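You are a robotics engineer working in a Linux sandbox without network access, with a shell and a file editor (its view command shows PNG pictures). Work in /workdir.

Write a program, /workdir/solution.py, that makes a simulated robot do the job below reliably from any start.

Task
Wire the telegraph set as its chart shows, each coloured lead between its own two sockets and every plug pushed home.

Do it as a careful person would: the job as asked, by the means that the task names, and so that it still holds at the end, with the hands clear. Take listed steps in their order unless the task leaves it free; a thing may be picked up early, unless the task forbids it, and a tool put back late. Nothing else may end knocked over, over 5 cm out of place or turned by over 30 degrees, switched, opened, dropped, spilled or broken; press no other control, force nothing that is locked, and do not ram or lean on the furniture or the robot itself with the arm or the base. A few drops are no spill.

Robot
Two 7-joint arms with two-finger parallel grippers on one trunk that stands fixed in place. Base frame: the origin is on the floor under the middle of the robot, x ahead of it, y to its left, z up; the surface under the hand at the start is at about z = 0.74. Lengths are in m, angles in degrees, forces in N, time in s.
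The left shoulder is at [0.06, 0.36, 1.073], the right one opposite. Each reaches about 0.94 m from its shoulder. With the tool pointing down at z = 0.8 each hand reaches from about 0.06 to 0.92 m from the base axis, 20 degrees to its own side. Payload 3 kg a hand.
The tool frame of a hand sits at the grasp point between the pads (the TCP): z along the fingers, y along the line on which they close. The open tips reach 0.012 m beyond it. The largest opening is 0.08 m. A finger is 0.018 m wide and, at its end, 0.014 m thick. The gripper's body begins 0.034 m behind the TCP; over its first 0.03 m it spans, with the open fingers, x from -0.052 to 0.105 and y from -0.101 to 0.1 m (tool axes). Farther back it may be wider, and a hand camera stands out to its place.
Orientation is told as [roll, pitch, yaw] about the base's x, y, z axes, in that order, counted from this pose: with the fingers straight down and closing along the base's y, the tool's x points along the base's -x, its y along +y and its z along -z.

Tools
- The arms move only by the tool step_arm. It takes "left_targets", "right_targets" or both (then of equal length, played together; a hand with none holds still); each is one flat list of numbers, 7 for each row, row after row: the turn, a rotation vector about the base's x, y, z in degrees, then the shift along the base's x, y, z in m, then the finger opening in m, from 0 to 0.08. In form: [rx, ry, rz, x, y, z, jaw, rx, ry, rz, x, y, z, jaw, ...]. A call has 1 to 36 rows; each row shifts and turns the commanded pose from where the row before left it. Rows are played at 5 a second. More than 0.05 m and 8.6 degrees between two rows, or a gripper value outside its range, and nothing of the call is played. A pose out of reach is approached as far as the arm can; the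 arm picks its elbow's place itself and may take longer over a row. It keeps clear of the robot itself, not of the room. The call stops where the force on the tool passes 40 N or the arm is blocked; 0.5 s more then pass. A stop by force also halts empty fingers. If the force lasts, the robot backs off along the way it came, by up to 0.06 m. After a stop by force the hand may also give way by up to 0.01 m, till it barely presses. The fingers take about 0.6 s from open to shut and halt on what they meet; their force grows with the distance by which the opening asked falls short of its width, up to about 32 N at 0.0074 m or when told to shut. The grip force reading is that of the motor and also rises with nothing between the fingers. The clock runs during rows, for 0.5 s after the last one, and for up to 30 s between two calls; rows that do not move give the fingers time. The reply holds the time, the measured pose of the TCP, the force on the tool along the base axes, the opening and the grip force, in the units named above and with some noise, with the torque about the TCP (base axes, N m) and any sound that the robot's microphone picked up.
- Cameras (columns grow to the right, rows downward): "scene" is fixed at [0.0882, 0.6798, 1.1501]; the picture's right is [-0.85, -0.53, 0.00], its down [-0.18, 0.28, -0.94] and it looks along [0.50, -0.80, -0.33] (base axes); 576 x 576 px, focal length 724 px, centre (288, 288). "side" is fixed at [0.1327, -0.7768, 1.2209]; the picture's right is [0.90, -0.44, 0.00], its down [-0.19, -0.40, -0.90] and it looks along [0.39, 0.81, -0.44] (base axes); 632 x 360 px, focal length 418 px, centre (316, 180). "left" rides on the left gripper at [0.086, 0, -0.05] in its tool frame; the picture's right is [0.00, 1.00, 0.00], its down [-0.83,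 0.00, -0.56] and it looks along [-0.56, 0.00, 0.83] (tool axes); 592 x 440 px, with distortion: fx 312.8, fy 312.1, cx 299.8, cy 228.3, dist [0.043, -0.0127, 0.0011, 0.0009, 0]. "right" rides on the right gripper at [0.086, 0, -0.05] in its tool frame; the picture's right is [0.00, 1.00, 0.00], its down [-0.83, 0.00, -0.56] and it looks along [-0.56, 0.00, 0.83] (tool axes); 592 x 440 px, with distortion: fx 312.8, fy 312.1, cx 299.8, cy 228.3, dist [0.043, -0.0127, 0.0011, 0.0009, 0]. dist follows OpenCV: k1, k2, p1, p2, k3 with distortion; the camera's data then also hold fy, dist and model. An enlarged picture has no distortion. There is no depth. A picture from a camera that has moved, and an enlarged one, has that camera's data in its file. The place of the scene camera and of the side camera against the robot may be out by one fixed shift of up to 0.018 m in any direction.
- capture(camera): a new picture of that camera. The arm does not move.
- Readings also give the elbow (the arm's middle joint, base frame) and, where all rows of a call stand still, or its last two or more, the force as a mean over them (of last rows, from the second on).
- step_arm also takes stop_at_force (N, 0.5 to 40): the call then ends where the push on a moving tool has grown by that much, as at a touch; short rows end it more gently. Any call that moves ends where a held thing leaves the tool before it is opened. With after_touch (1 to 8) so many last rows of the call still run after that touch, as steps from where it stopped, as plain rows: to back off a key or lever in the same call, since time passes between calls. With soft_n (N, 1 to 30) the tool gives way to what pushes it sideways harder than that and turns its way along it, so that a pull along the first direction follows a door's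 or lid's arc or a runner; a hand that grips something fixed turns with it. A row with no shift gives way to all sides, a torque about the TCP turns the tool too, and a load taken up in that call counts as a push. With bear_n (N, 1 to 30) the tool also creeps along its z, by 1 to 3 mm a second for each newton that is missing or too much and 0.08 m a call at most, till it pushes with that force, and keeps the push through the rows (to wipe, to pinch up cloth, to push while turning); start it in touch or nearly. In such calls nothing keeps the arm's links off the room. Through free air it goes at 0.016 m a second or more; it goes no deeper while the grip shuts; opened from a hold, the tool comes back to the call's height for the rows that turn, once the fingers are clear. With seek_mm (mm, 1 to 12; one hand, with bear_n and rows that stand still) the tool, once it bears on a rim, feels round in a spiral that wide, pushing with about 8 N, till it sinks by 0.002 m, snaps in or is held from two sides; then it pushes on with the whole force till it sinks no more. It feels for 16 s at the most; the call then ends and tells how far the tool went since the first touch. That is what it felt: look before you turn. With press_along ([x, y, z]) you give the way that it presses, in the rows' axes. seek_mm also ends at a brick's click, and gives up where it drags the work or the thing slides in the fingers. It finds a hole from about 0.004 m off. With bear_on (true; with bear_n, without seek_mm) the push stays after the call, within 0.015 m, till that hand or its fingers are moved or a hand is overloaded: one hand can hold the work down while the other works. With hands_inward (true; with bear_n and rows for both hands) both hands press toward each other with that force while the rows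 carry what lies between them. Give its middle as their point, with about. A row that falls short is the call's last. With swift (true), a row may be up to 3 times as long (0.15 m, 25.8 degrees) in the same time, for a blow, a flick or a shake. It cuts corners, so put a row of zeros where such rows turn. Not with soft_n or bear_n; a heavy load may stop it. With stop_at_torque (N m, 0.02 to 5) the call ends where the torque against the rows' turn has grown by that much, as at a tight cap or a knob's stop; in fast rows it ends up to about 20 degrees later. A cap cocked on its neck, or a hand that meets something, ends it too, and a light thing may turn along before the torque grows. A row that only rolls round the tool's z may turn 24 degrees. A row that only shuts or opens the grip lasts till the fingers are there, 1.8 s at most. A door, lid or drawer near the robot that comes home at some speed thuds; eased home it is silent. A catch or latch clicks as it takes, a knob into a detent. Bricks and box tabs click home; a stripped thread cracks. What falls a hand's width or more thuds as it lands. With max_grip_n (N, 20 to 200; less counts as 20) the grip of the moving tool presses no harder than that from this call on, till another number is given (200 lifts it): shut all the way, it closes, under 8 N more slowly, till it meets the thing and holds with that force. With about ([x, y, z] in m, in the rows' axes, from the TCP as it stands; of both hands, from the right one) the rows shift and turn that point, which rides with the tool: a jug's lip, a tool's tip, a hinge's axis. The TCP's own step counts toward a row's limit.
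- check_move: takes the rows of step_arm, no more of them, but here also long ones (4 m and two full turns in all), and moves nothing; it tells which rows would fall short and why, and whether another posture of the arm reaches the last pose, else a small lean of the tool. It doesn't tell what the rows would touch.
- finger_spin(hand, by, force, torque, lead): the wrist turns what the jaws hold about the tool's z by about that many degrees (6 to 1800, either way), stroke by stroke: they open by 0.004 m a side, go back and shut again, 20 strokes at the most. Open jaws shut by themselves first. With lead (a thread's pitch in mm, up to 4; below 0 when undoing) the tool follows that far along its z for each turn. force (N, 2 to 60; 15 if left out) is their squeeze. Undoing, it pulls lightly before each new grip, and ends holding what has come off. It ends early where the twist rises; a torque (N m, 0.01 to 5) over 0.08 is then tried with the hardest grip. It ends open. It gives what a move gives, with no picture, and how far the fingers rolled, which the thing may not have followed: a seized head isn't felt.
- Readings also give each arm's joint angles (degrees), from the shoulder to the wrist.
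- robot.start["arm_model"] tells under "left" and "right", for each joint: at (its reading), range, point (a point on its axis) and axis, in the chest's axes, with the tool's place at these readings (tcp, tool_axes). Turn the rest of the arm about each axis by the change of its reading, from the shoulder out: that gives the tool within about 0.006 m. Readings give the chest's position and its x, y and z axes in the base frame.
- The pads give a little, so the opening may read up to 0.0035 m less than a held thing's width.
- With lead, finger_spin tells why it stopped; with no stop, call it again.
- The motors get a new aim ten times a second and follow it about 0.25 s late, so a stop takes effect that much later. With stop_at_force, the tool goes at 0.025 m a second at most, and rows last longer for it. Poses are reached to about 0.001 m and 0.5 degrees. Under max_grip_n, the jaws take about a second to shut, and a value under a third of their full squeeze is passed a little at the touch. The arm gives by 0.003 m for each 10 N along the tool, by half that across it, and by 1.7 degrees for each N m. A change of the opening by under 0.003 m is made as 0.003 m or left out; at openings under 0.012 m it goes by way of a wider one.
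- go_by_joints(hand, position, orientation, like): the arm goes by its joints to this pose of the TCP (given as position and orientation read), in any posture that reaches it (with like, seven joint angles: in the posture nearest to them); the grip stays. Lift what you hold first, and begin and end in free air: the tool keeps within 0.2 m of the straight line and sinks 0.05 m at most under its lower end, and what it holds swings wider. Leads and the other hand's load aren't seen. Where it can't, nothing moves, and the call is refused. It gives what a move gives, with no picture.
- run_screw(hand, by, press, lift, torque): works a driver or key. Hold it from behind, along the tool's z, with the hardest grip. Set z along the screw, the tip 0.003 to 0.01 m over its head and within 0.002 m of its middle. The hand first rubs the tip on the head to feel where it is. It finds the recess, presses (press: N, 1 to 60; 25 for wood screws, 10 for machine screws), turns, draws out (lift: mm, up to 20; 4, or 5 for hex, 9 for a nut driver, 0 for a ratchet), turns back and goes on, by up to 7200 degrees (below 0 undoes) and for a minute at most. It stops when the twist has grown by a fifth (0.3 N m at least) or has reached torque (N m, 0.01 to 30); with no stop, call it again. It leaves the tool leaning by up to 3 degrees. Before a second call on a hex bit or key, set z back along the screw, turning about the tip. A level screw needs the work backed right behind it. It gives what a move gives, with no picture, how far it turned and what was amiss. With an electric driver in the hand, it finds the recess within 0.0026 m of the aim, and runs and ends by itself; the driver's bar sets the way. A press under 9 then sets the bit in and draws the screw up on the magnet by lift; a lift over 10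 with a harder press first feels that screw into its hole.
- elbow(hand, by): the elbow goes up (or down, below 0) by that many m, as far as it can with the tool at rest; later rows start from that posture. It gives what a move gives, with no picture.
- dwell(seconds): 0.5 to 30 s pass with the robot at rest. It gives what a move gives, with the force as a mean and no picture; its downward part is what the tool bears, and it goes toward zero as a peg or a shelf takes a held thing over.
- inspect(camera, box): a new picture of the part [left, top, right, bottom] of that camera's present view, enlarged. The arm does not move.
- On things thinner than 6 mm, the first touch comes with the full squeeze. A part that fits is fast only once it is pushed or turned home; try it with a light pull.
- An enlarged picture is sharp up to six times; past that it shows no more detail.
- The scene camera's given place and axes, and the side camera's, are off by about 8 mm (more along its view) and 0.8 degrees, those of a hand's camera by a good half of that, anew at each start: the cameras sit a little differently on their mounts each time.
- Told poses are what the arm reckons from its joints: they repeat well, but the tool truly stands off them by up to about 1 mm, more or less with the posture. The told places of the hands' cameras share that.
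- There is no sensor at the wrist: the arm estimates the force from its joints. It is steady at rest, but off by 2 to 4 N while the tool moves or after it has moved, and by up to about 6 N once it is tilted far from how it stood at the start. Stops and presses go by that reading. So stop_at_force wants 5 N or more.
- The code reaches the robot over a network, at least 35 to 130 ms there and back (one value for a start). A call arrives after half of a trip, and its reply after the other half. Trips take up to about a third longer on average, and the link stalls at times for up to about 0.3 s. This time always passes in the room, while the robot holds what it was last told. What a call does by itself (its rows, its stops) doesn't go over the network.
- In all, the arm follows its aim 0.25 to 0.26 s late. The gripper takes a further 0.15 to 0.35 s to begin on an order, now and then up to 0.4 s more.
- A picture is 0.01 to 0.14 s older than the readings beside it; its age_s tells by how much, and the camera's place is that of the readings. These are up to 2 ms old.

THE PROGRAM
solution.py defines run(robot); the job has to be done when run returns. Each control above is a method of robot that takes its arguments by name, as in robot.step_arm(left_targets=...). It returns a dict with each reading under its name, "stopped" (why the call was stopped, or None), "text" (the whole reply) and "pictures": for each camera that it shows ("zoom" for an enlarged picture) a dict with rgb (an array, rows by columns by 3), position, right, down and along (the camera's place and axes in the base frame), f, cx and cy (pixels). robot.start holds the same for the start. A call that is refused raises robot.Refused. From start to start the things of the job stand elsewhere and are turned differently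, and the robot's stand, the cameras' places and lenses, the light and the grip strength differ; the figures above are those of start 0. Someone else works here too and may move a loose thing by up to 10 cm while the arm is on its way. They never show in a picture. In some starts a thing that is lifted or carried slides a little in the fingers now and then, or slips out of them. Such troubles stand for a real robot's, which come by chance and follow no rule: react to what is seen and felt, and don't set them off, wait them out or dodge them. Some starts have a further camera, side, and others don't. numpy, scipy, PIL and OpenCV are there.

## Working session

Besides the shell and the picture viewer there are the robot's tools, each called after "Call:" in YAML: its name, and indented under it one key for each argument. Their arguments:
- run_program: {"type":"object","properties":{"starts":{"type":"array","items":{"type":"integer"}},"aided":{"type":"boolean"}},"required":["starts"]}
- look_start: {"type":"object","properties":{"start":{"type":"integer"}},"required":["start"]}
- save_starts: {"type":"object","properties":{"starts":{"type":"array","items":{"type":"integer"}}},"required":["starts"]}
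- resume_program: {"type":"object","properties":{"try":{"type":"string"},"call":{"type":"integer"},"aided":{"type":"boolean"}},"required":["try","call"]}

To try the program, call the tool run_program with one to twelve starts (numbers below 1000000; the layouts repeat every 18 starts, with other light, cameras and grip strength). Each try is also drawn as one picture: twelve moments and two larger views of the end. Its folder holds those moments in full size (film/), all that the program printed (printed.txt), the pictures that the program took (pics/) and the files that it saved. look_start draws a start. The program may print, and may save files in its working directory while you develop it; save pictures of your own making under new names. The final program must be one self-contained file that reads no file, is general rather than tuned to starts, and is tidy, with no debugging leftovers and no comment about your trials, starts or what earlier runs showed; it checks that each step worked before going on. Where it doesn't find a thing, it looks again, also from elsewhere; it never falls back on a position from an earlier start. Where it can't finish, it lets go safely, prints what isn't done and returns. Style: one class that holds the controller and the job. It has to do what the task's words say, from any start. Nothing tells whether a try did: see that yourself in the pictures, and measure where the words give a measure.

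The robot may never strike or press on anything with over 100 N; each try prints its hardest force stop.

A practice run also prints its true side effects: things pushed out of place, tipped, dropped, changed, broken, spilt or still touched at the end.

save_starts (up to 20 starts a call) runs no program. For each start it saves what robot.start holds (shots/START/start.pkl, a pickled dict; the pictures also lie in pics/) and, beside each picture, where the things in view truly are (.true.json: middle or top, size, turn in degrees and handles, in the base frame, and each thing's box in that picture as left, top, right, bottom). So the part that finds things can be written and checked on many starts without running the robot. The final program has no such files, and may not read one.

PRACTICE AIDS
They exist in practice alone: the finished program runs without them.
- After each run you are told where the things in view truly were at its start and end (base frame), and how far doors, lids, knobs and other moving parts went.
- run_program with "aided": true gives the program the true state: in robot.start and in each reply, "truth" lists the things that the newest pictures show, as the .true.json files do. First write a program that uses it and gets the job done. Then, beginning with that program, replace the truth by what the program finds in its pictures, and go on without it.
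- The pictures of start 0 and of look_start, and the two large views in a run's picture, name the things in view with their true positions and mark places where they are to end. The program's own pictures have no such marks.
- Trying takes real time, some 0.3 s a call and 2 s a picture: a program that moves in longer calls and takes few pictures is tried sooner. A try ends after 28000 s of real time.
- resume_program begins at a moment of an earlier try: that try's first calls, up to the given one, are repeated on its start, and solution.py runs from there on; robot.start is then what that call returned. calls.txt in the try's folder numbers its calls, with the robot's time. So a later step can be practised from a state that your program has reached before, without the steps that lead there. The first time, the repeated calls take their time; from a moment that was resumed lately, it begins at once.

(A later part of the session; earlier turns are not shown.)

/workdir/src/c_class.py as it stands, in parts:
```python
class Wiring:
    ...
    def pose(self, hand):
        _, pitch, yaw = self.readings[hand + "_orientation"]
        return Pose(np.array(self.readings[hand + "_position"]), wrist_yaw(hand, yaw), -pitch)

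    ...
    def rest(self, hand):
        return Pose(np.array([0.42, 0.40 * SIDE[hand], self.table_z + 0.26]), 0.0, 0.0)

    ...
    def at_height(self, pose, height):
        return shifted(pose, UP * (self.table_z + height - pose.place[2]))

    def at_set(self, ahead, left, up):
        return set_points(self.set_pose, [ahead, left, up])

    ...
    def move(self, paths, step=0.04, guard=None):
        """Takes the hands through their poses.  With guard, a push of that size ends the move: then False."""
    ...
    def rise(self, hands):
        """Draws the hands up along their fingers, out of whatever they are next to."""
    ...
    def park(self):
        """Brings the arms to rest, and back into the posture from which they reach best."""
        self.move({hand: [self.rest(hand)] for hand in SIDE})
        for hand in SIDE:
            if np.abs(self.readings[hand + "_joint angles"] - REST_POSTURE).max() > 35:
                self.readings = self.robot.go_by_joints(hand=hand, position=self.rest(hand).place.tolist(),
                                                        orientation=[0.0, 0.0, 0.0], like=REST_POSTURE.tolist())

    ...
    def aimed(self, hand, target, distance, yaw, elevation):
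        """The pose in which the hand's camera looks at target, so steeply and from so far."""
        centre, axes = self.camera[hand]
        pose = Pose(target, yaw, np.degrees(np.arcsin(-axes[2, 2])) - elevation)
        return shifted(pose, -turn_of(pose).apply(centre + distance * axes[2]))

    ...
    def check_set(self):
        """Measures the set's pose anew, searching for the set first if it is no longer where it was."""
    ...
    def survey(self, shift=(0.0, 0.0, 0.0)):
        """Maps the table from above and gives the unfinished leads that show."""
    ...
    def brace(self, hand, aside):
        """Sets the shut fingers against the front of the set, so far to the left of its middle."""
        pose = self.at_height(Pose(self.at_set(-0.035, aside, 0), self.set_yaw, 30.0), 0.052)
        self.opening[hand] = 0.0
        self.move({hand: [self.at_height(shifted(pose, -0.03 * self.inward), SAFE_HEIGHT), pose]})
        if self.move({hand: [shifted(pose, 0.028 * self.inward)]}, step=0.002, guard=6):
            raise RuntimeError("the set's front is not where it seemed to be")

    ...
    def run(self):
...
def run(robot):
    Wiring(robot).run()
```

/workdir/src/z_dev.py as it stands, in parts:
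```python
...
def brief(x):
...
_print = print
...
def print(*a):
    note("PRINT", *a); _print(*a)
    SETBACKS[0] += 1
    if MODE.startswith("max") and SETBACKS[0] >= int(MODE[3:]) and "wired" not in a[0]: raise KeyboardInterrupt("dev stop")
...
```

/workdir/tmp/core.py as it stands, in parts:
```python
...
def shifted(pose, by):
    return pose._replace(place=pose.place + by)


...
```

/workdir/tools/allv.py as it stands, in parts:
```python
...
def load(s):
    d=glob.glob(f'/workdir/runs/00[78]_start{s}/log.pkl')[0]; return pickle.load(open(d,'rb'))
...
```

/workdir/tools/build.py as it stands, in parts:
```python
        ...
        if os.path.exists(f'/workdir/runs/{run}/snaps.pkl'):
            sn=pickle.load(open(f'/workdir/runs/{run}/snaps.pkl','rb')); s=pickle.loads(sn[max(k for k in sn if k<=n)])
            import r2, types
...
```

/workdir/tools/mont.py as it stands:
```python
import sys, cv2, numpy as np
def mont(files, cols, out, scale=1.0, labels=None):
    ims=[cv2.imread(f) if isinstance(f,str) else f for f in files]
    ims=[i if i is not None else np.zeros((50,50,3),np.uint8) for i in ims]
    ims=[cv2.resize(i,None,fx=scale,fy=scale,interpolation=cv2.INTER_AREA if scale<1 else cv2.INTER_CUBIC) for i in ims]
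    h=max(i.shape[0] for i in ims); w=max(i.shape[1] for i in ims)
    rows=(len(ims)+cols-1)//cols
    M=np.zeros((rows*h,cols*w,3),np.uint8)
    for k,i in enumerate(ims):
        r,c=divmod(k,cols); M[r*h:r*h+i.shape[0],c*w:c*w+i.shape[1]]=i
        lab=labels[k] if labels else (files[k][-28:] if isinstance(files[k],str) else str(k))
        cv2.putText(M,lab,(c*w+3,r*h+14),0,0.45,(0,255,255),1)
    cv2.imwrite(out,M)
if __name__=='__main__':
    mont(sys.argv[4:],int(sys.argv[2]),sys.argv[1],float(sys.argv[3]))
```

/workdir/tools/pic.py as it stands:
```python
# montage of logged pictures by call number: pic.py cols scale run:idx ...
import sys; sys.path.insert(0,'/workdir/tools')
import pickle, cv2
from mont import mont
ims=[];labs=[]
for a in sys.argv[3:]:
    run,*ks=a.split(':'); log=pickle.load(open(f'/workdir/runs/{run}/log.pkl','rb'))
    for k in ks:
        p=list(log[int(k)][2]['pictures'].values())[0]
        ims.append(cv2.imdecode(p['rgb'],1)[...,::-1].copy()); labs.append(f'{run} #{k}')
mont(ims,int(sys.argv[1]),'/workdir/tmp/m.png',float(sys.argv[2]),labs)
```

```bash
cd /workdir && tools/tr.sh 021_start25 0 330 | head -50; echo; tools/tr.sh 021_start19; echo; tools/tr.sh 021_start20
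```

```text
#30 < survey (<red [[0.603 0.12] noplug L380 NOGRIP] [[0.565 -0.246] -97 L380 NOGRIP]>, <yellow [[0.455 0.18] 94 l -0.04] [[0.473 -0.29] -89 r 1.02]>, <green [[0.395 0.21] 92 l -0.04] [[0.407 -0.26] -89 r -0.05]>, <blue [[0.539 0.064] 80 NOGRIP] [[0.461 -0.399] -99 r -0.08]>)
#39 < survey (<red [[0.605 0.117] noplug L375 NOGRIP] [[0.565 -0.246] -97 L375 NOGRIP]>, <yellow [[0.455 0.18] 95 l -0.04] [[0.473 -0.29] -90 r 1.01]>, <green [[0.395 0.21] 92 l -0.04] [[0.407 -0.26] -89 r -0.05]>, <blue [[0.539 0.064] 81 NOGRIP] [[0.461 -0.404] -99 r -0.08]>)
#48 < survey (<red [[0.603 0.117] noplug L375 NOGRIP] [[0.565 -0.246] -97 L375 NOGRIP]>, <yellow [[0.455 0.18] 94 l -0.04] [[0.473 -0.29] -88 r 1.02]>, <green [[0.395 0.212] 91 l -0.04] [[0.407 -0.259] -89 r -0.05]>, <blue [[0.539 0.064] 80 NOGRIP] [[0.461 -0.399] -99 r -0.08]>)
#48 > relay (<blue 
#62 < course ([0.5154 -0.26 1.2602], -90, 12.3) ([0.4665 0.2603 0.7802], 96, 12.3) cost [0.52, 0.57, 0.59] 395
#82 < survey (<red [[0.604 0.117] noplug L375 NOGRIP] [[0.564 -0.246] -97 L375 NOGRIP]>, <yellow [[0.454 0.18] 94 l 1.01] [[0.472 -0.29] -89 r -0.06]>, <green [[0.394 0.212] 92 l -0.04] [[0.406 -0.259] -89 r -0.05]>, <blue [[0.464 0.266] 96 l -0.05] [[0.52 -0.198] -75 r -0.04]>)
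#92 < survey (<red [[0.604 0.117] noplug L375 NOGRIP] [[0.564 -0.246] -97 L375 NOGRIP]>, <yellow [[0.454 0.18] 95 l 1.04] [[0.472 -0.29] -90 r -0.06]>, <green [[0.394 0.21] 92 l -0.04] [[0.406 -0.26] -89 r -0.05]>, <blue [[0.464 0.266] 96 l -0.05] [[0.52 -0.198] -75 r -0.04]>)
#102 < survey (<red [[0.602 0.116] noplug L375 NOGRIP] [[0.564 -0.246] -97 L375 NOGRIP]>, <yellow [[0.454 0.18] 94 l 1.03] [[0.472 -0.286] -90 r -0.06]>, <green [[0.394 0.212] 91 l -0.04] [[0.406 -0.259] -88 r -0.05]>, <blue [[0.464 0.266] 98 l -0.05] [[0.52 -0.2] -74 r -0.04]>)
#102 > wire (<blue 
#124 > insert (right, 7)
#144 > insert (left, 5)
#171 < survey (<red [[0.602 0.117] noplug L375 NOGRIP] [[0.564 -0.246] -97 L375 NOGRIP loop]>, <yellow [[0.452 0.18] 94 l -0.04] [[0.472 -0.289] -90 r -0.06 loop]>, <green [[0.394 0.212] 92 l -0.04] [[0.406 -0.259] -89 r -0.05]>)
#180 < survey (<red [[0.604 0.117] noplug L375 NOGRIP] [[0.564 -0.246] -97 L375 NOGRIP loop]>, <yellow [[0.452 0.18] 94 l -0.04] [[0.472 -0.289] -90 r -0.06 loop]>, <green [[0.394 0.21] 92 l -0.04] [[0.406 -0.26] -89 r -0.05]>)
#188 < survey (<red [[0.602 0.117] noplug L375 NOGRIP] [[0.564 -0.246] -97 L375 NOGRIP loop]>, <yellow [[0.452 0.18] 94 l -0.04] [[0.472 -0.29] -90 r -0.06 loop]>, <green [[0.394 0.212] 91 l -0.04] [[0.406 -0.259] -88 r -0.05]>)
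#188 > wire (<green 
#208 > insert (right, 4)
#228 > insert (left, 0)
#257 < survey (<red [[0.603 0.112] noplug L370 NOGRIP loop] [[0.565 -0.246] -97 L370 NOGRIP loop]>, <yellow [[0.453 0.18] 94 l -0.04] [[0.473 -0.288] -89 r -0.06 loop]>)
#263 < survey (<red [[0.605 0.114] noplug L375 NOGRIP loop] [[0.565 -0.248] -97 L375 NOGRIP loop]>, <yellow [[0.453 0.18] 95 l -0.04] [[0.473 -0.289] -89 r -0.06 loop]>)
#269 < survey (<red [[0.603 0.111] noplug L370 NOGRIP loop] [[0.565 -0.246] -97 L370 NOGRIP loop]>, <yellow [[0.453 0.18] 93 l -0.04] [[0.473 -0.288] -89 r -0.06 loop]>)
#269 > relay (<yellow 
#280 < course ([0.4554 0.26 1.2602], 90, 12.1) ([0.5041 -0.2585 0.7802], -84, 12.1) cost [0.34, 0.35, 0.37] 332
#299 < survey (<red [[0.603 0.112] noplug L370 NOGRIP loop] [[0.565 -0.246] -97 L370 NOGRIP loop]>, <yellow [[0.435 0.2] 107 l -0.04] [[0.493 -0.26] -74 r -0.05 loop]>)
#305 < survey (<red [[0.605 0.112] noplug L370 NOGRIP loop] [[0.565 -0.246] -97 L370 NOGRIP loop]>, <yellow [[0.435 0.2] 108 l -0.04] [[0.493 -0.26] -74 r -0.05 loop]>)
#311 < survey (<red [[0.603 0.112] noplug L370 NOGRIP loop] [[0.565 -0.246] -97 L370 NOGRIP loop]>, <yellow [[0.435 0.2] 107 l -0.04] [[0.493 -0.262] -73 m0.89 r -0.05 loop]>)
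#311 > wire (<yellow 
#329 > insert (right, 6)

#30 < survey (<red [[0.516 0.328] 90 l -0.06] [[0.5 -0.144] -93 r -0.03]>, <yellow [[0.564 0.334] 89 l -0.07] [[0.549 -0.137] -93 NOGRIP]>, <green cov[(3)] [[0.456 0.248] 79 l -0.05] [[0.36 -0.212] -102 r -0.04]>, <blue [[0.43 0.15] 100 l -0.03] [[0.428 -0.318] -101 r -0.06]>)
#30 > relay (<yellow 
#46 < course ([0.3759 0.26 1.2591], 89.2, 12.1) ([0.3751 -0.2609 0.7791], -90, 12.1) cost [0.44, 0.45, 0.47] 792
#66 < survey (<red [[0.515 0.328] 90 l -0.06] [[0.499 -0.146] -93 r -0.03]>, <yellow [[0.391 0.202] 80 l -0.04] [[0.375 -0.265] -88 r -0.05]>, <green cov[(1), (3)] [[0.457 0.248] 78 l -0.05] [[0.361 -0.212] -102 r 1.08]>, <blue [[0.431 0.15] 100 l -0.03] [[0.427 -0.318] -102 r -0.06]>)
#66 > wire (<yellow 
#90 > insert (right, 6)
#107 > insert (left, 3)
#111 PRINT setback: the plug sits badly in the fingers
#112 > put_plug_down (left)
#113 < course ([0.4014 -0.3604 0.7991], -130, 12) ([0.4014 -0.3604 0.7991], -130, 12) cost [1.02, 1.27, 2.7] 144
#130 < survey (<red [[0.516 0.326] 90 l -0.06] [[0.498 -0.144] -93 r -0.03]>, <yellow [[0.38 -0.369] -65 L450 r -0.07]>, <green cov[(3)] [[0.456 0.248] 78 l -0.05] [[0.36 -0.212] -102 NOGRIP]>, <blue [[0.43 0.15] 99 l -0.03] [[0.428 -0.318] -100 r -0.06]>)
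#130 > wire (<yellow 
#145 > insert (right, 3)
#174 < survey (<red [[0.514 0.328] 90 l -0.06] [[0.498 -0.146] -93 r 0.12 loop]>, <green cov[(3)] [[0.456 0.248] 78 l -0.05] [[0.362 -0.212] -102 r -0.04]>, <blue [[0.43 0.15] 100 l -0.03] [[0.428 -0.318] -100 r -0.06]>)
#174 > wire (<blue 
#196 > insert (right, 7)
#216 > insert (left, 5)
#246 < survey (<red [[0.514 0.326] 90 l -0.06] [[0.498 -0.146] -93 m0.89 NOGRIP loop]>, <green [[0.456 0.248] 78 l -0.05] [[0.362 -0.213] -102 r -0.04]>)
#246 > wire (<green 
#265 > insert (left, 0)
#285 > insert (right, 4)
#315 < survey (<red [[0.515 0.328] 90 l -0.06] [[0.499 -0.146] -94 m0.89 NOGRIP loop]>)
#315 > relay (<red 
#325 < course ([0.3904 0.23 1.2591], 89.7, 12) ([0.3901 -0.2901 0.7791], -90, 12) cost [0.24, 0.24, 0.25] 830
#345 < survey (<red [[0.389 0.178] 93 l -0.03] [[0.389 -0.292] -90 r -0.06]>)
#345 > wire (<red 
#363 > insert (left, 1)
#382 > insert (right, 2)
#402 > check_plugs ()
#405 < plug_gaps {0:-0.001247 1:-0.0009651 2:-0.0003338 3:0.0001747 4:0.0004928 5:0.0005575 6:0.001421 7:0.001602} 0.5s
#405 < check_plugs {} 0.5s
#409 PRINT all four leads are wired as the chart shows, and every plug is home

#30 < survey (<red cov[(1)] [[0.614 0.28] 86 l 0.10] [[0.588 -0.192] -94 NOGRIP]>, <yellow [[0.658 0.046] 59 m0.87 NOGRIP] [[0.534 -0.4] -97 r -0.08]>, <green [[0.496 0.254] 84 l -0.05] [[0.44 -0.213] -97 r -0.04]>, <blue [[0.514 0.14] 91 l -0.03] [[0.526 -0.331] -88 r 1.07]>)
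#30 > relay (<yellow 
#45 < course ([0.4398 -0.335 1.2589], -90, 12.2) ([0.4398 0.1851 0.7789], 90, 12.2) cost [0.32, 0.34, 0.36] 699
#65 < survey (<red [[0.614 0.28] 86 l 0.09] [[0.582 -0.192] -94 NOGRIP]>, <yellow [[0.442 0.186] 91 l -0.04] [[0.444 -0.284] -94 r -0.06]>, <green cov[(1)] [[0.496 0.254] 84 l -0.05] [[0.442 -0.214] -99 r 1.08]>, <blue [[0.514 0.14] 91 l -0.03] [[0.526 -0.331] -83 r -0.07]>)
#65 > wire (<yellow 
#88 > insert (right, 6)
#108 > insert (left, 3)
#137 < survey (<red [[0.614 0.28] 86 l 0.09] [[0.584 -0.19] -94 NOGRIP]>, <green [[0.496 0.254] 84 l -0.05] [[0.442 -0.214] -98 r -0.04]>, <blue [[0.514 0.142] 91 l -0.03] [[0.526 -0.332] -83 r -0.07]>)
#137 > wire (<blue 
#158 > insert (right, 7)
#177 > insert (left, 5)
#205 < survey (<red [[0.612 0.28] 86 l 0.09] [[0.582 -0.192] -94 NOGRIP loop]>, <green [[0.496 0.256] 83 l -0.05] [[0.442 -0.216] -96 r 0.26]>)
#205 > wire (<green 
#217 PRINT setback: the green plug does not lie as it seemed to
#229 < survey (<red [[0.614 0.28] 86 l 0.09] [[0.584 -0.19] -94 NOGRIP loop]>, <green [[0.496 0.254] 83 l -0.05] [[0.442 -0.213] -97 r 1.26]>)
#229 > wire (<green 
#241 PRINT setback: the green plug does not lie as it seemed to
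#253 < survey (<red [[0.612 0.28] 86 l 0.10] [[0.582 -0.192] -94 NOGRIP loop]>, <green [[0.496 0.254] 83 l -0.05] [[0.442 -0.213] -97 NOGRIP]>)
#253 > relay (<red 
#264 < course ([0.5598 0.23 1.2589], 90, 12.2) ([0.463 -0.2801 0.7789], -102, 12.2) cost [0.25, 0.26, 0.26] 551
#284 < survey (<red [[0.572 0.162] 55 l -0.03] [[0.462 -0.286] -101 r -0.06]>, <green [[0.496 0.254] 83 l -0.05] [[0.44 -0.216] -96 r 0.26]>)
#284 > wire (<red 
#304 > insert (left, 1)
#322 > insert (right, 2)
#352 < survey (<green [[0.496 0.254] 83 l -0.05] [[0.44 -0.216] -96 NOGRIP]>)
#352 > relay (<green 
#362 < course ([0.4314 0.1846 1.2589], 83.1, 12) ([0.4735 -0.3335 0.7789], -84, 12) cost [0.47, 0.48, 0.49] 561
#382 < survey (<green [[0.416 0.134] 94 l -0.03] [[0.462 -0.335] -74 r -0.07]>)
#382 > wire (<green 
#400 > insert (left, 0)
#419 > insert (right, 4)
#439 > check_plugs ()
#442 < plug_gaps {0:0.0001936 1:0.0001391 2:3.691e-06 3:6.612e-05 4:-0.000223 5:-0.0004958 6:-0.0002459 7:-0.0007045} 0.4s
#442 < check_plugs {} 0.4s
#445 PRINT all four leads are wired as the chart shows, and every plug is home
```

```bash
cd /workdir && grep -n "capture\|inspect\|^< fit_set" runs/021_start46/trace.txt | sed -n 15,50p | cut -c1-150; grep -n "capture\|inspect" runs/021_start25/trace.txt | sed -n 15,24p
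```

```text
25:      #19 capture {'camera': 'left'}
26:      #20 capture {'camera': 'right'}
29:      #23 inspect {'camera': 'right', 'box': [128, 101, 471, 359]}
33:      #25 capture {'camera': 'left'}
34:      #26 capture {'camera': 'right'}
35:< fit_set ([ 0.6992 -0.0754  0.7752  0.2267  0.1472], ((0, 1, 2, 3, 4, 5), (2, 3, 4, 5, 6, 7))) 0.0s
37:      #28 capture {'camera': 'left'}
38:      #29 capture {'camera': 'right'}
44:      #40 inspect {'camera': 'left', 'box': [194, 79, 399, 233]}
80:      #67 capture {'camera': 'left'}
81:      #68 capture {'camera': 'right'}
82:< fit_set ([ 0.6905 -0.0731  0.7756  2.4569 -0.0253], ((4, 5), (4, 5, 6, 7))) 0.0s
84:      #70 capture {'camera': 'left'}
87:      #72 capture {'camera': 'left'}
88:      #73 capture {'camera': 'right'}
94:      #84 inspect {'camera': 'left', 'box': [180, 18, 411, 190]}
120:      #102 capture {'camera': 'left'}
121:      #103 capture {'camera': 'right'}
122:< fit_set ([ 0.6902 -0.0728  0.7754  2.4524 -0.0507], ((4, 5), (4, 5, 6, 7))) 0.0s
124:      #105 capture {'camera': 'left'}
127:      #107 capture {'camera': 'left'}
128:      #108 capture {'camera': 'right'}
160:      #134 capture {'camera': 'left'}
161:      #135 capture {'camera': 'right'}
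162:< fit_set ([ 0.6887 -0.0739  0.7742  2.7258 -0.1364], ((), (6, 7))) 0.1s
164:      #137 capture {'camera': 'left'}
167:      #139 capture {'camera': 'left'}
168:      #140 capture {'camera': 'right'}
169:< fit_set ([ 0.6831 -0.0742  0.7755  3.9963 -0.0242], ((0, 1, 2, 3, 4, 5), (2, 3, 4, 5, 6, 7))) 0.0s
171:      #142 capture {'camera': 'left'}
172:      #143 capture {'camera': 'right'}
179:      #154 inspect {'camera': 'right', 'box': [184, 14, 418, 190]}
204:      #174 capture {'camera': 'left'}
205:      #175 capture {'camera': 'right'}
206:< fit_set ([ 0.6834 -0.074   0.7758  3.9986 -0.0307], ((0, 1, 2, 3, 4, 5), (2, 3, 4, 5, 6, 7))) 0.0s
208:      #177 capture {'camera': 'left'}
33:      #25 capture {'camera': 'left'}
34:      #26 capture {'camera': 'right'}
37:      #28 capture {'camera': 'left'}
38:      #29 capture {'camera': 'right'}
42:      #37 capture {'camera': 'left'}
43:      #38 capture {'camera': 'right'}
47:      #46 capture {'camera': 'left'}
48:      #47 capture {'camera': 'right'}
54:      #56 inspect {'camera': 'right', 'box': [191, 23, 415, 191]}
79:      #76 capture {'camera': 'left'}
```

```bash
cd /workdir && python3 tools/pic.py 3 1.0 021_start46:25:28:67:72 021_start25:25:37
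```

```text
(no output)
```

View /workdir/tmp/m.png

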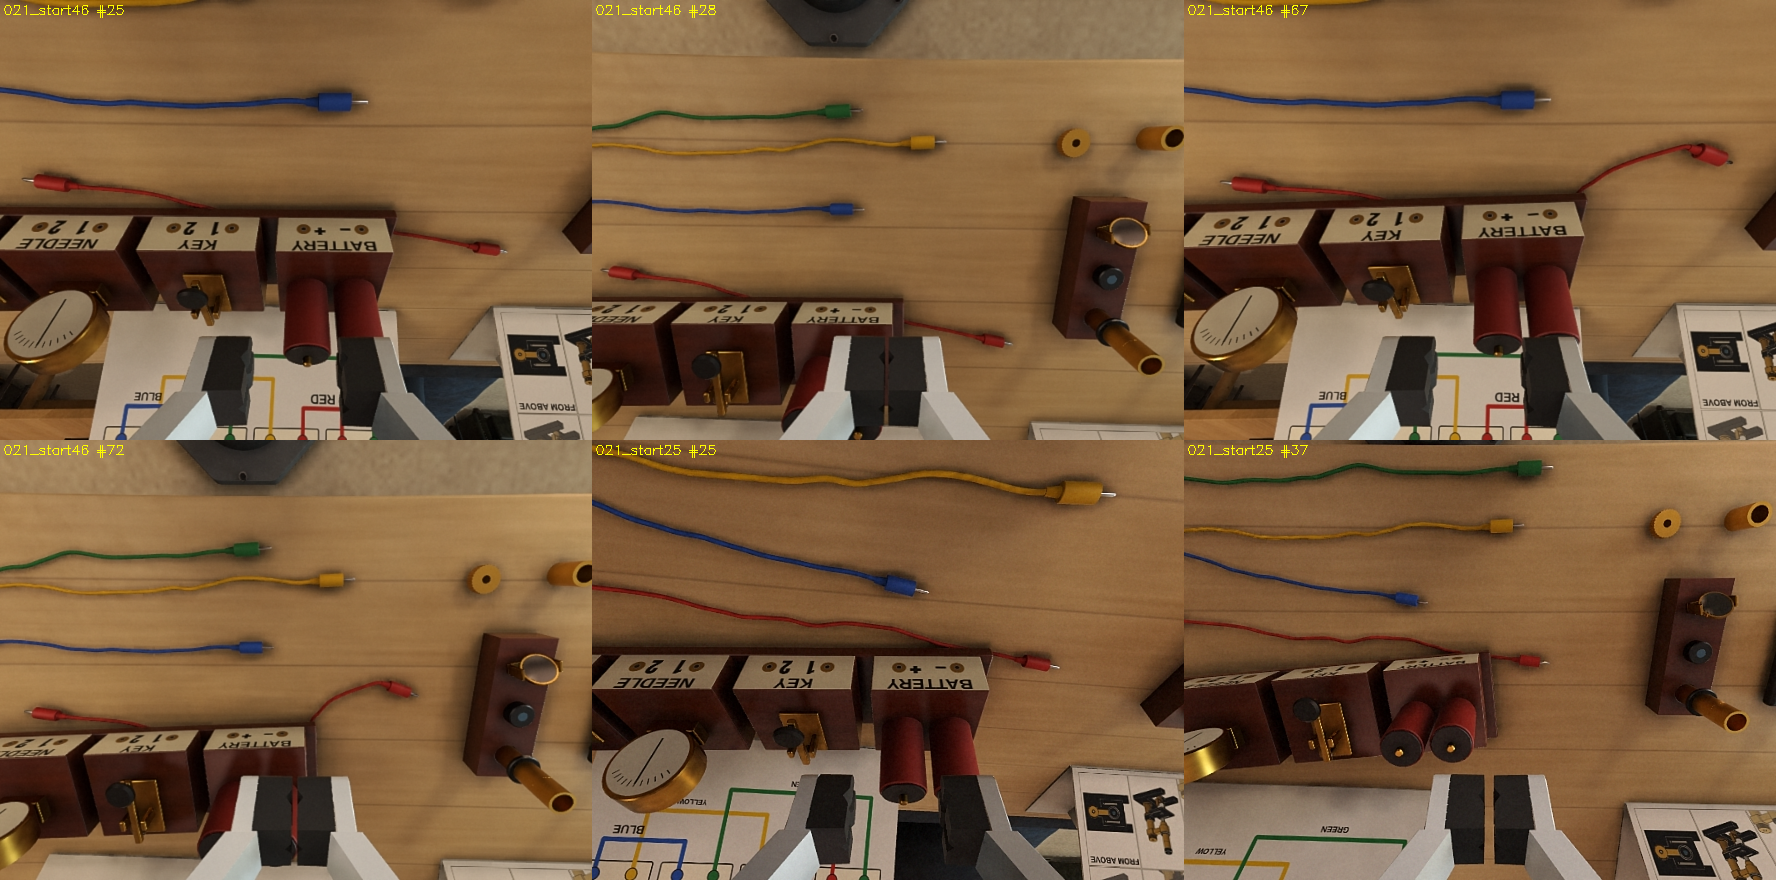

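```bash
cd /workdir && cat > tmp/x3.py <<'E'
def experiment(job, rec):
    job.move({"right": [job.aimed("right", job.at_set(0, 0.17, -0.03), 0.36, 62.0, 48.0)], "left": [job.rest("left")]})
    job.brace("left", 0.2)
    f0 = np.array(job.readings["left_ft_force"])
    for k in range(8):
        r = rec.capture(camera="right")
        _print(k, np.round(job.readings["left_position"], 4), np.round(job.readings["left_ft_force"] - f0, 1), [(t["name"][:8], t.get("centre"), t.get("yaw")) for t in r.get("truth", []) if t["name"].startswith(("red plug", "tele"))])
        if k < 7: job.readings = rec.step_arm(left_targets=[0, 0, 0, *(0.002 * job.inward), 0] * 4)
    job.move({"left": [shifted(job.pose("left"), -0.03 * job.inward)]}); job.rise(["left"]); job.park()
    job.check_set(); _print(job.set_pose); _print(brief(job.survey((0.08, 0, 0.04))))
E
python3 tools/build.py full 021_start46:30 tmp/x3.py; sed -n 28,34p runs/021_start46/calls.txt | cut -c1-120
```

```text
state [ 0.6992 -0.0754  0.7752  0.2267  0.1472] set()
28 27.6 s capture
29 27.7 s capture
30 30.9 s step_arm
31 31.6 s check_move
32 31.7 s check_move
33 31.8 s check_move
34 31.9 s check_move
```

Call:
resume_program:
  try: "021_start46"
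  call: 30
  aided: true

```text
start 46: the program ran to its end; ended at 70 s after 32 calls; force stops 1, the hardest at 40 N; side effects: none; picture: runs/022_start46/film.png
truly, at the start (base frame, m): red lead middle [0.713, 0.076, 0.743]; red plug middle [0.759, 0.31, 0.747], turned -11.0 degrees; red plug middle [0.666, -0.157, 0.747], turned 170.0 degrees; yellow lead middle [0.515, -0.031, 0.743]; yellow plug middle [0.505, 0.207, 0.747], turned 3.0 degrees; yellow plug middle [0.527, -0.268, 0.747], turned -177.0 degrees; blue lead middle [0.586, -0.123, 0.743]; blue plug middle [0.582, 0.115, 0.747], turned 0.0 degrees; blue plug middle [0.586, -0.361, 0.747], turned -180.0 degrees; green lead middle [0.491, -0.123, 0.743]; green plug middle [0.474, 0.115, 0.747], turned 4.0 degrees; green plug middle [0.506, -0.36, 0.747], turned -176.0 degrees; new wheel middle [0.63, -0.535, 0.772], turned -90.0 degrees; wheel stand middle [0.67, -0.535, 0.756], turned -90.0 degrees; thumb nut middle [0.655, -0.664, 0.82], turned -90.0 degrees; knurled nut middle [0.505, 0.37, 0.747], turned -90.0 degrees
truly, at the end (base frame, m): red lead middle [0.736, 0.086, 0.743]; red plug middle [0.769, 0.317, 0.747], turned 10.0 degrees; red plug middle [0.671, -0.143, 0.747], turned 168.0 degrees; yellow lead middle [0.515, -0.031, 0.743]; yellow plug middle [0.505, 0.207, 0.747], turned 3.0 degrees; yellow plug middle [0.527, -0.268, 0.747], turned -177.0 degrees; blue lead middle [0.586, -0.123, 0.743]; blue plug middle [0.582, 0.115, 0.747], turned 0.0 degrees; blue plug middle [0.586, -0.361, 0.747], turned -180.0 degrees; green lead middle [0.491, -0.123, 0.743]; green plug middle [0.474, 0.115, 0.747], turned 4.0 degrees; green plug middle [0.506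, -0.36, 0.747], turned -176.0 degrees; telegraph set middle [0.783, -0.072, 0.815], turned -95.0 degrees; lens tube middle [0.705, 0.415, 0.8], turned -90.0 degrees; swivel mirror middle [0.594, 0.415, 0.784], turned -75.0 degrees; black eyepiece middle [0.65, 0.415, 0.77], turned -90.0 degrees
0 [0.6847 0.1237 0.792 ] [0. 0. 0.] [('red plug', [0.759, 0.31, 0.747], -11.0), ('red plug', [0.666, -0.157, 0.747], 170.0), ('telegrap', [0.761, -0.076, 0.815], -90.0)]
1 [0.6883 0.1225 0.7916] [-12.3  -1.3   0.7] [('red plug', [0.76, 0.31, 0.747], -11.0), ('red plug', [0.666, -0.157, 0.747], 169.0), ('telegrap', [0.764, -0.075, 0.815], -90.0)]
2 [0.696  0.123  0.7918] [-12.2  -0.8   1.4] [('red plug', [0.762, 0.313, 0.747], -7.0), ('red plug', [0.668, -0.155, 0.747], 169.0), ('telegrap', [0.769, -0.075, 0.815], -91.0)]
3 [0.7036 0.1237 0.7913] [-13.9  -0.1   0.6] [('red plug', [0.763, 0.315, 0.747], -4.0), ('red plug', [0.669, -0.152, 0.747], 170.0), ('telegrap', [0.773, -0.074, 0.815], -92.0)]
4 [0.7121 0.123  0.7917] [-14.1  -0.3   1.9] [('red plug', [0.765, 0.316, 0.747], 1.0), ('red plug', [0.67, -0.149, 0.747], 169.0), ('telegrap', [0.778, -0.073, 0.815], -93.0)]
5 [0.7155 0.1225 0.7915] [ 3.5 -0.3  0.5] [('red plug', [0.767, 0.316, 0.747], 6.0), ('red plug', [0.671, -0.146, 0.747], 169.0), ('telegrap', [0.779, -0.073, 0.815], -94.0)]
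6 [0.717  0.1223 0.7915] [-14.7   1.3   3.9] [('red plug', [0.767, 0.316, 0.747], 6.0), ('red plug', [0.671, -0.146, 0.747], 169.0), ('telegrap', [0.779, -0.073, 0.815], -94.0)]
7 [0.7253 0.1234 0.7927] [-15.6   3.8   6.5] [('red plug', [0.769, 0.317, 0.747], 9.0), ('red plug', [0.672, -0.143, 0.747], 168.0), ('telegrap', [0.786, -0.072, 0.815], -95.0)]
[ 0.7178 -0.0672  0.7802 -5.3001  0.1036]
t_pose); _print(brief(job.survey((0.08, 0, 0.04))))
                                                        ~~~~~~~~~~^^^^^^^^^^^^^^^^^
  File "solution.py", line 1430, in g
    try: r = f(*a, **k)
             ~^^^^^^^^^
  File "solution.py", line 758, in survey
    self.table = self.map_table([self.look(hand) for hand in SIDE], corner, (0.56, 1.24), whole=True)
                 ~~~~~~~~~~~~~~^^^^^^^^^^^^^^^^^^^^^^^^^^^^^^^^^^^^^^^^^^^^^^^^^^^^^^^^^^^^^^^^^^^^^^
  File "solution.py", line 734, in map_table
    images = (*np.moveaxis(colour_scores(view.rgb, self.table_chroma[view.hand]), -1, 0),
                                                   ~~~~~~~~~~~~~~~~~^^^^^^^^^^^
KeyError: 'left'

steps:
```

```bash
cd /workdir && cut -c1-330 runs/022_start46/trace.txt | head -34; python3 - <<'E'
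import pickle,subprocess
log=pickle.load(open('/workdir/runs/022_start46/log.pkl','rb'))
k=[str(i) for i,l in enumerate(log) if l[0]=='capture']
subprocess.run(['python3','tools/pic.py','3','1.0','022_start46:'+':'.join([k[0],k[2],k[4],k[5],k[7],k[8]])])
E
```

```text
      #1 t34.4  l [0.4198, 0.3989, 0.9994] [0.0, -0.2, -0.1] F[0.7, -1.2, 0.6] o0.026 r [0.6291, -0.0377, 0.9762] [0.1, -8.0, 61.9] F[2.5, -1.1, -1.0] o0.0262 
> brace (left, 0.2)
      #2 t37.6  l [0.6634, 0.124, 0.7925] [0.0, -29.9, 0.1] F[-2.1, -1.5, -0.1] o0.0 
      #3 t41.1 {'stop_at_force': 6} l [0.6847, 0.1237, 0.792] [0.1, -29.8, 0.1] F[-2.1, -0.9, 0.0] o0.0 stopped in row 14 (left hand): the force on the tool changed by as much as was asked; the commanded pose now lies on the row's line, as far along as the tool got
      #4 capture {'camera': 'right'}
      #5 t42.5  l [0.6883, 0.1225, 0.7916] [-0.1, -29.8, 0.2] F[-14.4, -2.2, 0.7] o0.0 
      #6 capture {'camera': 'right'}
      #7 t44.0  l [0.696, 0.123, 0.7918] [-0.1, -29.8, 0.2] F[-14.3, -1.7, 1.4] o0.0 
      #8 capture {'camera': 'right'}
      #9 t45.4  l [0.7036, 0.1237, 0.7913] [0.0, -29.8, 0.1] F[-16.0, -1.0, 0.6] o0.0 
      #10 capture {'camera': 'right'}
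      #11 t46.9  l [0.7121, 0.123, 0.7917] [-0.1, -29.8, 0.0] F[-16.2, -1.2, 1.9] o0.0 
      #12 capture {'camera': 'right'}
      #13 t48.3  l [0.7155, 0.1225, 0.7915] [0.0, -29.7, -0.1] F[1.4, -1.2, 0.5] o0.009 stopped in row 4 (left hand): the force on the tool passed its limit at 40 N (the readings are from after the stop); the commanded pose is now the measured one stops so far: 1, the hardest at 40 N
      #14 capture {'camera': 'right'}
      #15 t49.7  l [0.717, 0.1223, 0.7915] [0.1, -29.4, -0.5] F[-16.8, 0.4, 3.9] o0.0  stops so far: 1, the hardest at 40 N
      #16 capture {'camera': 'right'}
      #17 t51.4  l [0.7253, 0.1234, 0.7927] [0.0, -29.5, -0.5] F[-17.7, 2.9, 6.5] o0.0  stops so far: 1, the hardest at 40 N
      #18 capture {'camera': 'right'}
      #19 t52.4  l [0.7009, 0.1222, 0.7918] [-0.1, -29.8, -0.1] F[-0.6, -1.3, 1.0] o0.0  stops so far: 1, the hardest at 40 N
      #20 t53.7  l [0.6759, 0.1222, 0.9124] [0.0, -29.6, -0.1] F[1.7, -1.5, 0.6] o0.0  stops so far: 1, the hardest at 40 N
      #21 t56.5  l [0.4193, 0.4002, 1.0008] [-0.2, -0.2, -0.3] F[-0.7, -1.4, 0.4] o0.0 r [0.4185, -0.4007, 1.0] [-0.1, -0.1, -0.1] F[1.5, 0.0, -1.5] o0.0262  stops so far: 1, the hardest at 40 N
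> check_set ()
      #22 t59.6  l [0.5674, 0.0838, 0.968] [0.3, -10.7, 0.5] F[0.1, -0.6, 0.9] o0.0 r [0.5679, -0.2345, 0.9678] [0.2, -10.5, 0.3] F[0.8, -0.5, -0.1] o0.0262  stops so far: 1, the hardest at 40 N
      #23 capture {'camera': 'left'}
      #24 capture {'camera': 'right'}
< fit_set ([ 0.6992 -0.0754  0.7752  0.2267  0.1472], ((), ())) 0.0s
      #25 t62.5  l [0.4103, 0.0003, 1.0664] [-0.2, -13.5, -0.1] F[-0.8, -1.9, -0.4] o0.0 r [0.4215, -0.3988, 0.9996] [-0.1, -0.3, -0.1] F[-1.2, -0.6, -0.8] o0.0262  stops so far: 1, the hardest at 40 N
      #26 capture {'camera': 'left'}
< search_set (0.78545105, [ 0.7229 -0.0676  0.774  -6.      0.    ]) 2.9s
      #27 t68.2  l [0.6076, 0.1038, 0.9683] [0.1, -10.9, -5.6] F[-1.1, -2.0, -1.1] o0.0 r [0.5723, -0.2136, 0.9675] [0.1, -10.3, -5.7] F[1.8, -1.1, -1.7] o0.0262  stops so far: 1, the hardest at 40 N
      #28 capture {'camera': 'left'}
      #29 capture {'camera': 'right'}
< fit_set ([ 0.7178 -0.0672  0.7802 -5.3001  0.1036], ((0, 1, 2, 3, 4), (2, 3, 4, 5, 6, 7))) 0.1s
```

View /workdir/tmp/m.png

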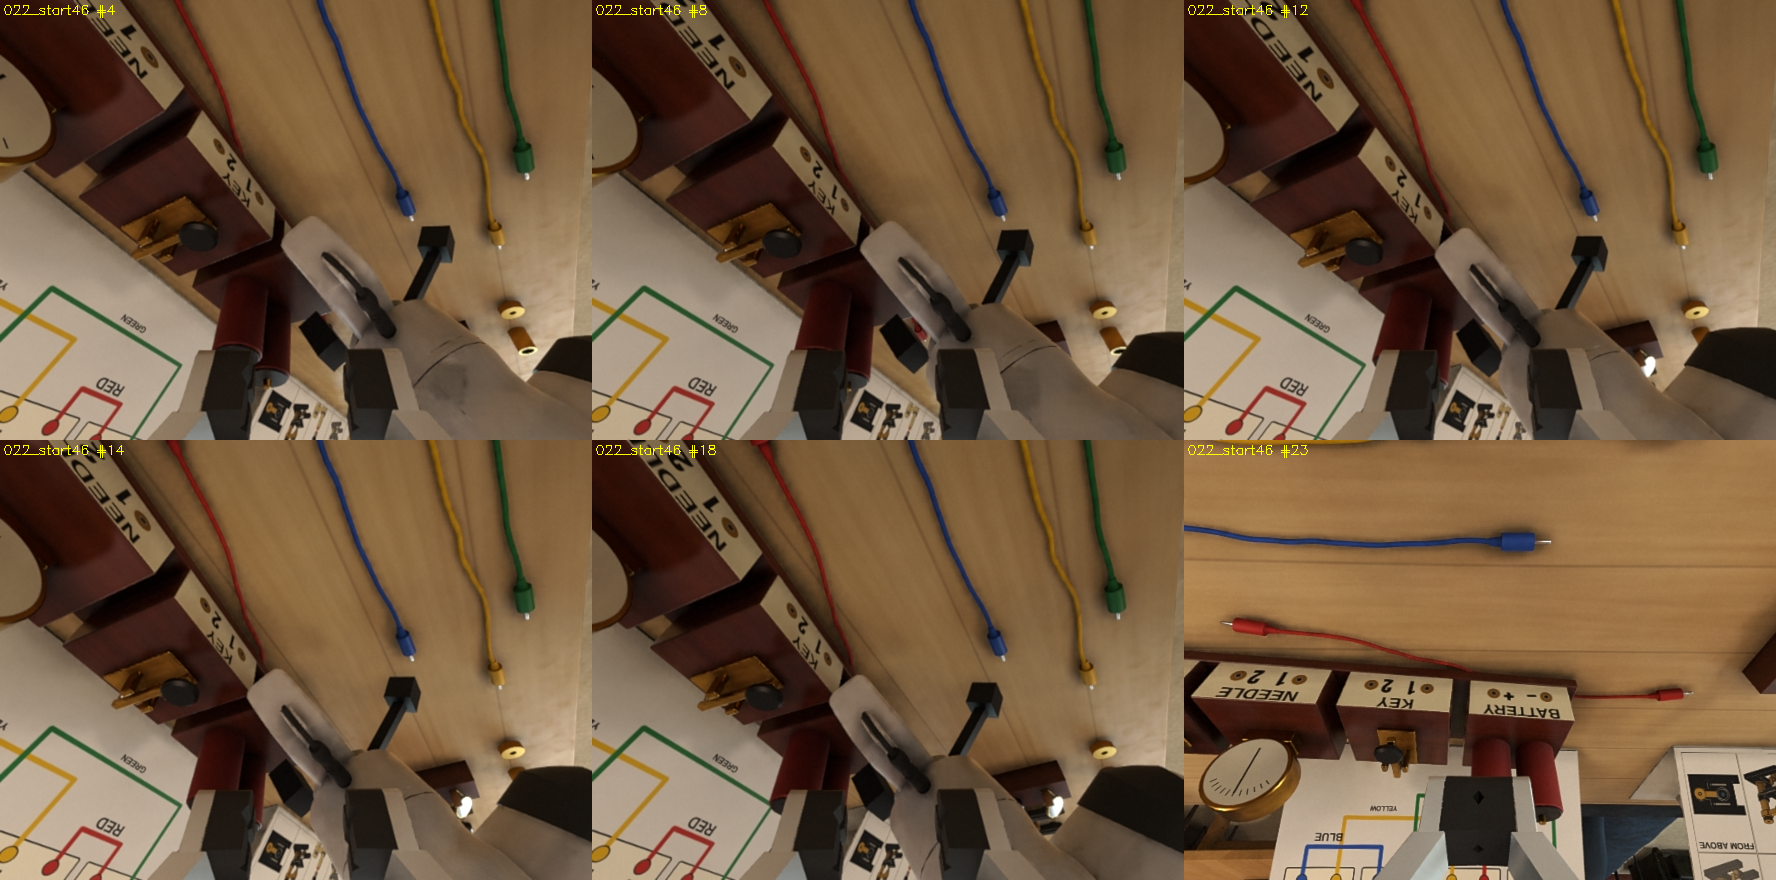

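```bash
cd /workdir && grep -n -B6 -A4 "passed its limit" runs/021_start20/trace.txt | cut -c1-330; grep -l "passed its limit" runs/*/trace.txt; python3 - <<'E'
import pickle
log=pickle.load(open('/workdir/runs/022_start46/log.pkl','rb'))
for i in (11,13,15): print(log[i][2]['text'][:900],'\n')
E
```

```text
471-      #391 t652.1  l [0.4168, 0.131, 0.7548] [0.1, -11.9, 93.2] F[-0.2, 1.1, -0.5] o0.0129 
472-> pick_plug (2, (-0.0661, right, ([ 0.4607 -0.3305  0.7459], -74.37, 12)))
473-      #392 t655.6  r [0.4602, -0.3313, 0.9194] [0.0, -12.2, -74.2] F[1.5, -1.3, 0.4] o0.0263 
474-      #393 inspect {'camera': 'right', 'box': [188, 22, 412, 190]}
475-      #394 t657.3  r [0.4614, -0.3323, 0.7991] [0.0, -11.8, -74.3] F[1.4, -1.4, -0.1] o0.0263 
476-      #395 t659.9 {'stop_at_force': 8} r [0.4616, -0.3324, 0.759] [0.0, -11.8, -74.8] F[-0.4, 0.1, 0.5] o0.0263 
477:      #396 t661.8 {'stop_at_force': 6} r [0.462, -0.3321, 0.7539] [0.0, -11.9, -74.7] F[1.3, -1.0, -0.8] o0.0263 stopped in row 7 (right hand): the force on the tool passed its limit at 40 N (the readings are from after the stop); the commanded pose is now the measured one stops so far: 1, the hardest at 40 N
478-      #397 t662.6  r [0.4615, -0.3332, 0.7549] [0.0, -11.9, -74.2] F[0.2, -0.5, -0.9] o0.0263  stops so far: 1, the hardest at 40 N
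479-< touch_down True 0.0s
480-      #398 t663.9  r [0.4614, -0.3332, 0.7549] [0.0, -11.9, -74.2] F[0.1, -0.4, -0.8] o0.0129  stops so far: 1, the hardest at 40 N
481-> lift_by_both_plugs ()
runs/021_start20/trace.txt
runs/022_start46/trace.txt
time: 46.9
left_position: [0.7121, 0.123, 0.7917]
left_orientation: [-0.1, -29.8, 0.0]
left_ft_force: [-16.2, -1.2, 1.9]
left_torque: [0.15, 0.15, -0.14]
left_opening: 0.0
left_finger_force: 18.7
left_joint angles: [15.3, 44.2, 0.4, 103.3, -65.7, 8.7, 78.9]
left_elbow: [0.329, 0.2859, 1.242]
right_position: [0.6283, -0.0374, 0.9765]
right_orientation: [0.1, -8.0, 61.9]
right_ft_force: [1.5, -0.3, 0.2]
right_torque: [0.01, 0.12, 0.09]
right_opening: 0.0262
right_finger_force: 0.0
right_joint angles: [15.9, 21.0, 13.9, 107.1, -0.7, 45.7, -32.9]
right_elbow: [0.235, -0.289, 1.3389]
left joints allow a turn about the tool's z of: [290.0, -120.0]
chest position: [-0.0003, 0.0001, 1.0729]
chest axes: [[1.0, 0.0, 0.0003], [0.0, 1.0, 0.0], [-0.0003, 0.0, 1.0]] 

time: 48.3
left_position: [0.7155, 0.1225, 0.7915]
left_orientation: [0.0, -29.7, -0.1]
left_ft_force: [1.4, -1.2, 0.5]
left_torque: [0.09, 0.17, 0.01]
left_opening: 0.009
left_finger_force: 0.1
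left_joint angles: [14.9, 44.6, 1.0, 102.7, -64.8, 9.1, 77.7]
left_elbow: [0.3309, 0.2869, 1.24]
right_position: [0.6287, -0.0374, 0.9763]
right_orientation: [0.1, -8.0, 61.9]
right_ft_force: [1.8, 0.0, 0.2]
right_torque: [0.03, 0.12, 0.07]
right_opening: 0.0262
right_finger_force: 0.0
right_joint angles: [15.9, 21.0, 13.9, 107.1, -0.7, 45.7, -32.9]
right_elbow: [0.236, -0.289, 1.3391]
left joints allow a turn about the tool's z of: [290.0, -120.0]
chest position: [-0.0, 0.0002, 1.0729]
chest axes: [[1.0, 0.0, 0.0], [0.0, 1.0, -0.0001], [0.0, 0.0001, 1.0]]
stops so far: 1, the hardest at 40 N
stopped in row 4 (left hand): the force on the tool passed its limit at 40 N (the readings are from after 

time: 49.7
left_position: [0.717, 0.1223, 0.7915]
left_orientation: [0.1, -29.4, -0.5]
left_ft_force: [-16.8, 0.4, 3.9]
left_torque: [0.24, 0.0, -0.07]
left_opening: 0.0
left_finger_force: 0.1
left_joint angles: [14.1, 44.8, 2.0, 102.3, -63.9, 9.6, 76.0]
left_elbow: [0.3321, 0.2891, 1.2388]
right_position: [0.6283, -0.0375, 0.9766]
right_orientation: [0.0, -8.0, 61.9]
right_ft_force: [1.7, -0.2, 0.2]
right_torque: [0.05, 0.13, 0.05]
right_opening: 0.0262
right_finger_force: 0.1
right_joint angles: [15.9, 21.0, 13.9, 107.1, -0.7, 45.7, -32.9]
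right_elbow: [0.235, -0.2889, 1.3392]
left joints allow a turn about the tool's z of: [290.0, -120.0]
chest position: [-0.0005, 0.0002, 1.0729]
chest axes: [[1.0, 0.0, 0.0005], [0.0, 1.0, -0.0001], [-0.0005, 0.0001, 1.0]]
stops so far: 1, the hardest at 40 N 
```

```bash
cd /workdir && python3 - <<'E'
import re
s=open('tools/build.py').read()
s=s.replace("s=pickle.loads(sn[max(k for k in sn if k<=n)])","s=pickle.loads(sn[max([k for k in sn if 0<k<=n] or [min(k for k in sn if k>0)])])\n            if not [k for k in sn if 0<k<=n]:\n                s['uppermost']=None; s['failed_grips']=[]; s['plugged']=set(); s['catches'].clear(); s['rearranged'].clear()")
open('tools/build.py','w').write(s)
E
cat > tmp/x3.py <<'E'
def experiment(job, rec):
    job.opening["left"] = 0.0; job.holding["left"] = 0
    job.brace("right", 0.025)
    start = job.at_height(job.pose("left"), 0.035)
    P = lambda a, l: job.at_height(start._replace(place=job.at_set(a, l, 0)), 0.035)
    job.move({"left": [start, P(-0.04, 0.355)]}, guard=20)
    pts = np.array([[-0.04, 0.355], [-0.095, 0.26], [-0.17, 0.25], [-0.33, 0.25]])
    s = np.append(0, np.cumsum(np.linalg.norm(np.diff(pts, axis=0), axis=1)))
    st = np.arange(0, s[-1], 0.01); Q = np.column_stack([np.interp(st, s, c) for c in pts.T])
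    for a, b in zip(Q, Q[1:]):
        d = job.at_set(*b, 0) - job.at_set(*a, 0); d[2] = 0
        r = job.readings = rec.step_arm(left_targets=[0, 0, 0, *(d / 2), 0] * 2)
        _print(b.round(3), np.round(r["left_position"], 3), r["left_ft_force"], r["right_position"][0], r["right_ft_force"][0], r["stopped"] or "")
        if np.linalg.norm(r["left_ft_force"]) > 27 or r["stopped"]: break
    r = rec.capture(camera="scene")
    _print([(t["name"][:8], t.get("centre"), t.get("yaw")) for t in r.get("truth", []) if t["name"].startswith(("red plug", "tele"))])
E
python3 tools/build.py full 021_start46:45 tmp/x3.py
```

```text
state [ 0.6992 -0.0754  0.7752  0.2267  0.1472] set()
```

Call:
resume_program:
  try: "021_start46"
  call: 45
  aided: true

```text
start 46: the program ran to its end; ended at 73 s after 18 calls; force stops 0; side effects: tg board is still touched; picture: runs/023_start46/film.png
truly, at the start (base frame, m): red lead middle [0.713, 0.076, 0.743]; red plug middle [0.759, 0.31, 0.747], turned -11.0 degrees; red plug middle [0.666, -0.157, 0.747], turned 170.0 degrees; yellow lead middle [0.515, -0.031, 0.743]; yellow plug middle [0.505, 0.207, 0.747], turned 3.0 degrees; yellow plug middle [0.527, -0.268, 0.747], turned -177.0 degrees; blue lead middle [0.586, -0.123, 0.743]; blue plug middle [0.582, 0.115, 0.747], turned 0.0 degrees; blue plug middle [0.586, -0.361, 0.747], turned -180.0 degrees; green lead middle [0.491, -0.123, 0.743]; green plug middle [0.474, 0.115, 0.747], turned 4.0 degrees; green plug middle [0.506, -0.36, 0.747], turned -176.0 degrees; new wheel middle [0.63, -0.535, 0.772], turned -90.0 degrees; wheel stand middle [0.67, -0.535, 0.756], turned -90.0 degrees; thumb nut middle [0.655, -0.664, 0.82], turned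 -90.0 degrees; knurled nut middle [0.505, 0.37, 0.747], turned -90.0 degrees
truly, at the end (base frame, m): red lead middle [0.683, 0.061, 0.743]; red plug middle [0.596, 0.211, 0.747], turned -8.0 degrees; red plug middle [0.666, -0.158, 0.747], turned 170.0 degrees; yellow lead middle [0.515, -0.031, 0.743]; yellow plug middle [0.505, 0.207, 0.747], turned 3.0 degrees; yellow plug middle [0.527, -0.268, 0.747], turned -177.0 degrees; blue lead middle [0.586, -0.123, 0.743]; blue plug middle [0.582, 0.115, 0.747], turned 0.0 degrees; blue plug middle [0.586, -0.361, 0.747], turned -180.0 degrees; green lead middle [0.491, -0.123, 0.743]; green plug middle [0.474, 0.115, 0.747], turned 4.0 degrees; green plug middle [0.506, -0.36, 0.747], turned -176.0 degrees; telegraph set middle [0.755, -0.077, 0.814], turned -88.0 degrees; knurled nut middle [0.505, 0.37, 0.747], turned -90.0 degrees; swivel mirror middle [0.594, 0.415, 0.784], turned -75.0 degrees; optics block middle [0.65, 0.415, 0.757], turned -90.0 degrees
[-0.045  0.346] [0.653 0.271 0.775] [2.4, -1.2, -0.5] 0.6849 1.0 
[-0.05   0.338] [0.648 0.263 0.775] [1.4, -0.3, -0.3] 0.6849 1.0 
[-0.055  0.329] [0.643 0.254 0.776] [1.7, -1.3, -0.3] 0.6849 0.7 
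[-0.06  0.32] [0.638 0.246 0.775] [2.5, -0.5, -0.9] 0.6849 1.0 
[-0.065  0.312] [0.632 0.237 0.775] [0.9, -0.9, -1.4] 0.685 0.6 
[-0.07   0.303] [0.628 0.228 0.776] [3.0, 0.5, 0.6] 0.6849 0.8 
[-0.075  0.294] [0.623 0.22  0.775] [3.2, -0.5, -0.3] 0.6849 0.8 
[-0.08   0.286] [0.619 0.211 0.775] [3.6, -0.4, -1.8] 0.6849 0.5 
[-0.085  0.277] [0.615 0.203 0.775] [8.4, 0.8, -3.6] 0.6849 -0.1 
[-0.09   0.268] [0.612 0.195 0.776] [12.4, -1.0, -3.7] 0.6842 -2.1 
[-0.095  0.26 ] [0.607 0.186 0.776] [12.6, 1.1, -4.2] 0.6829 -5.4 
[-0.105  0.259] [0.599 0.185 0.776] [19.8, -0.5, -3.9] 0.6806 -12.5 
[-0.115  0.257] [0.591 0.184 0.778] [20.0, 1.0, -2.6] 0.6792 -17.1 
[-0.125  0.256] [0.572 0.181 0.774] [0.6, -1.3, 0.9] 0.6768 -3.1 stopped in row 2 (left hand): the held thing left the tool; the commanded pose is now the measured one
[('red plug', [0.596, 0.211, 0.747], -8.0), ('red plug', [0.666, -0.158, 0.747], 170.0), ('telegrap', [0.755, -0.077, 0.814], -88.0)]
steps:
```

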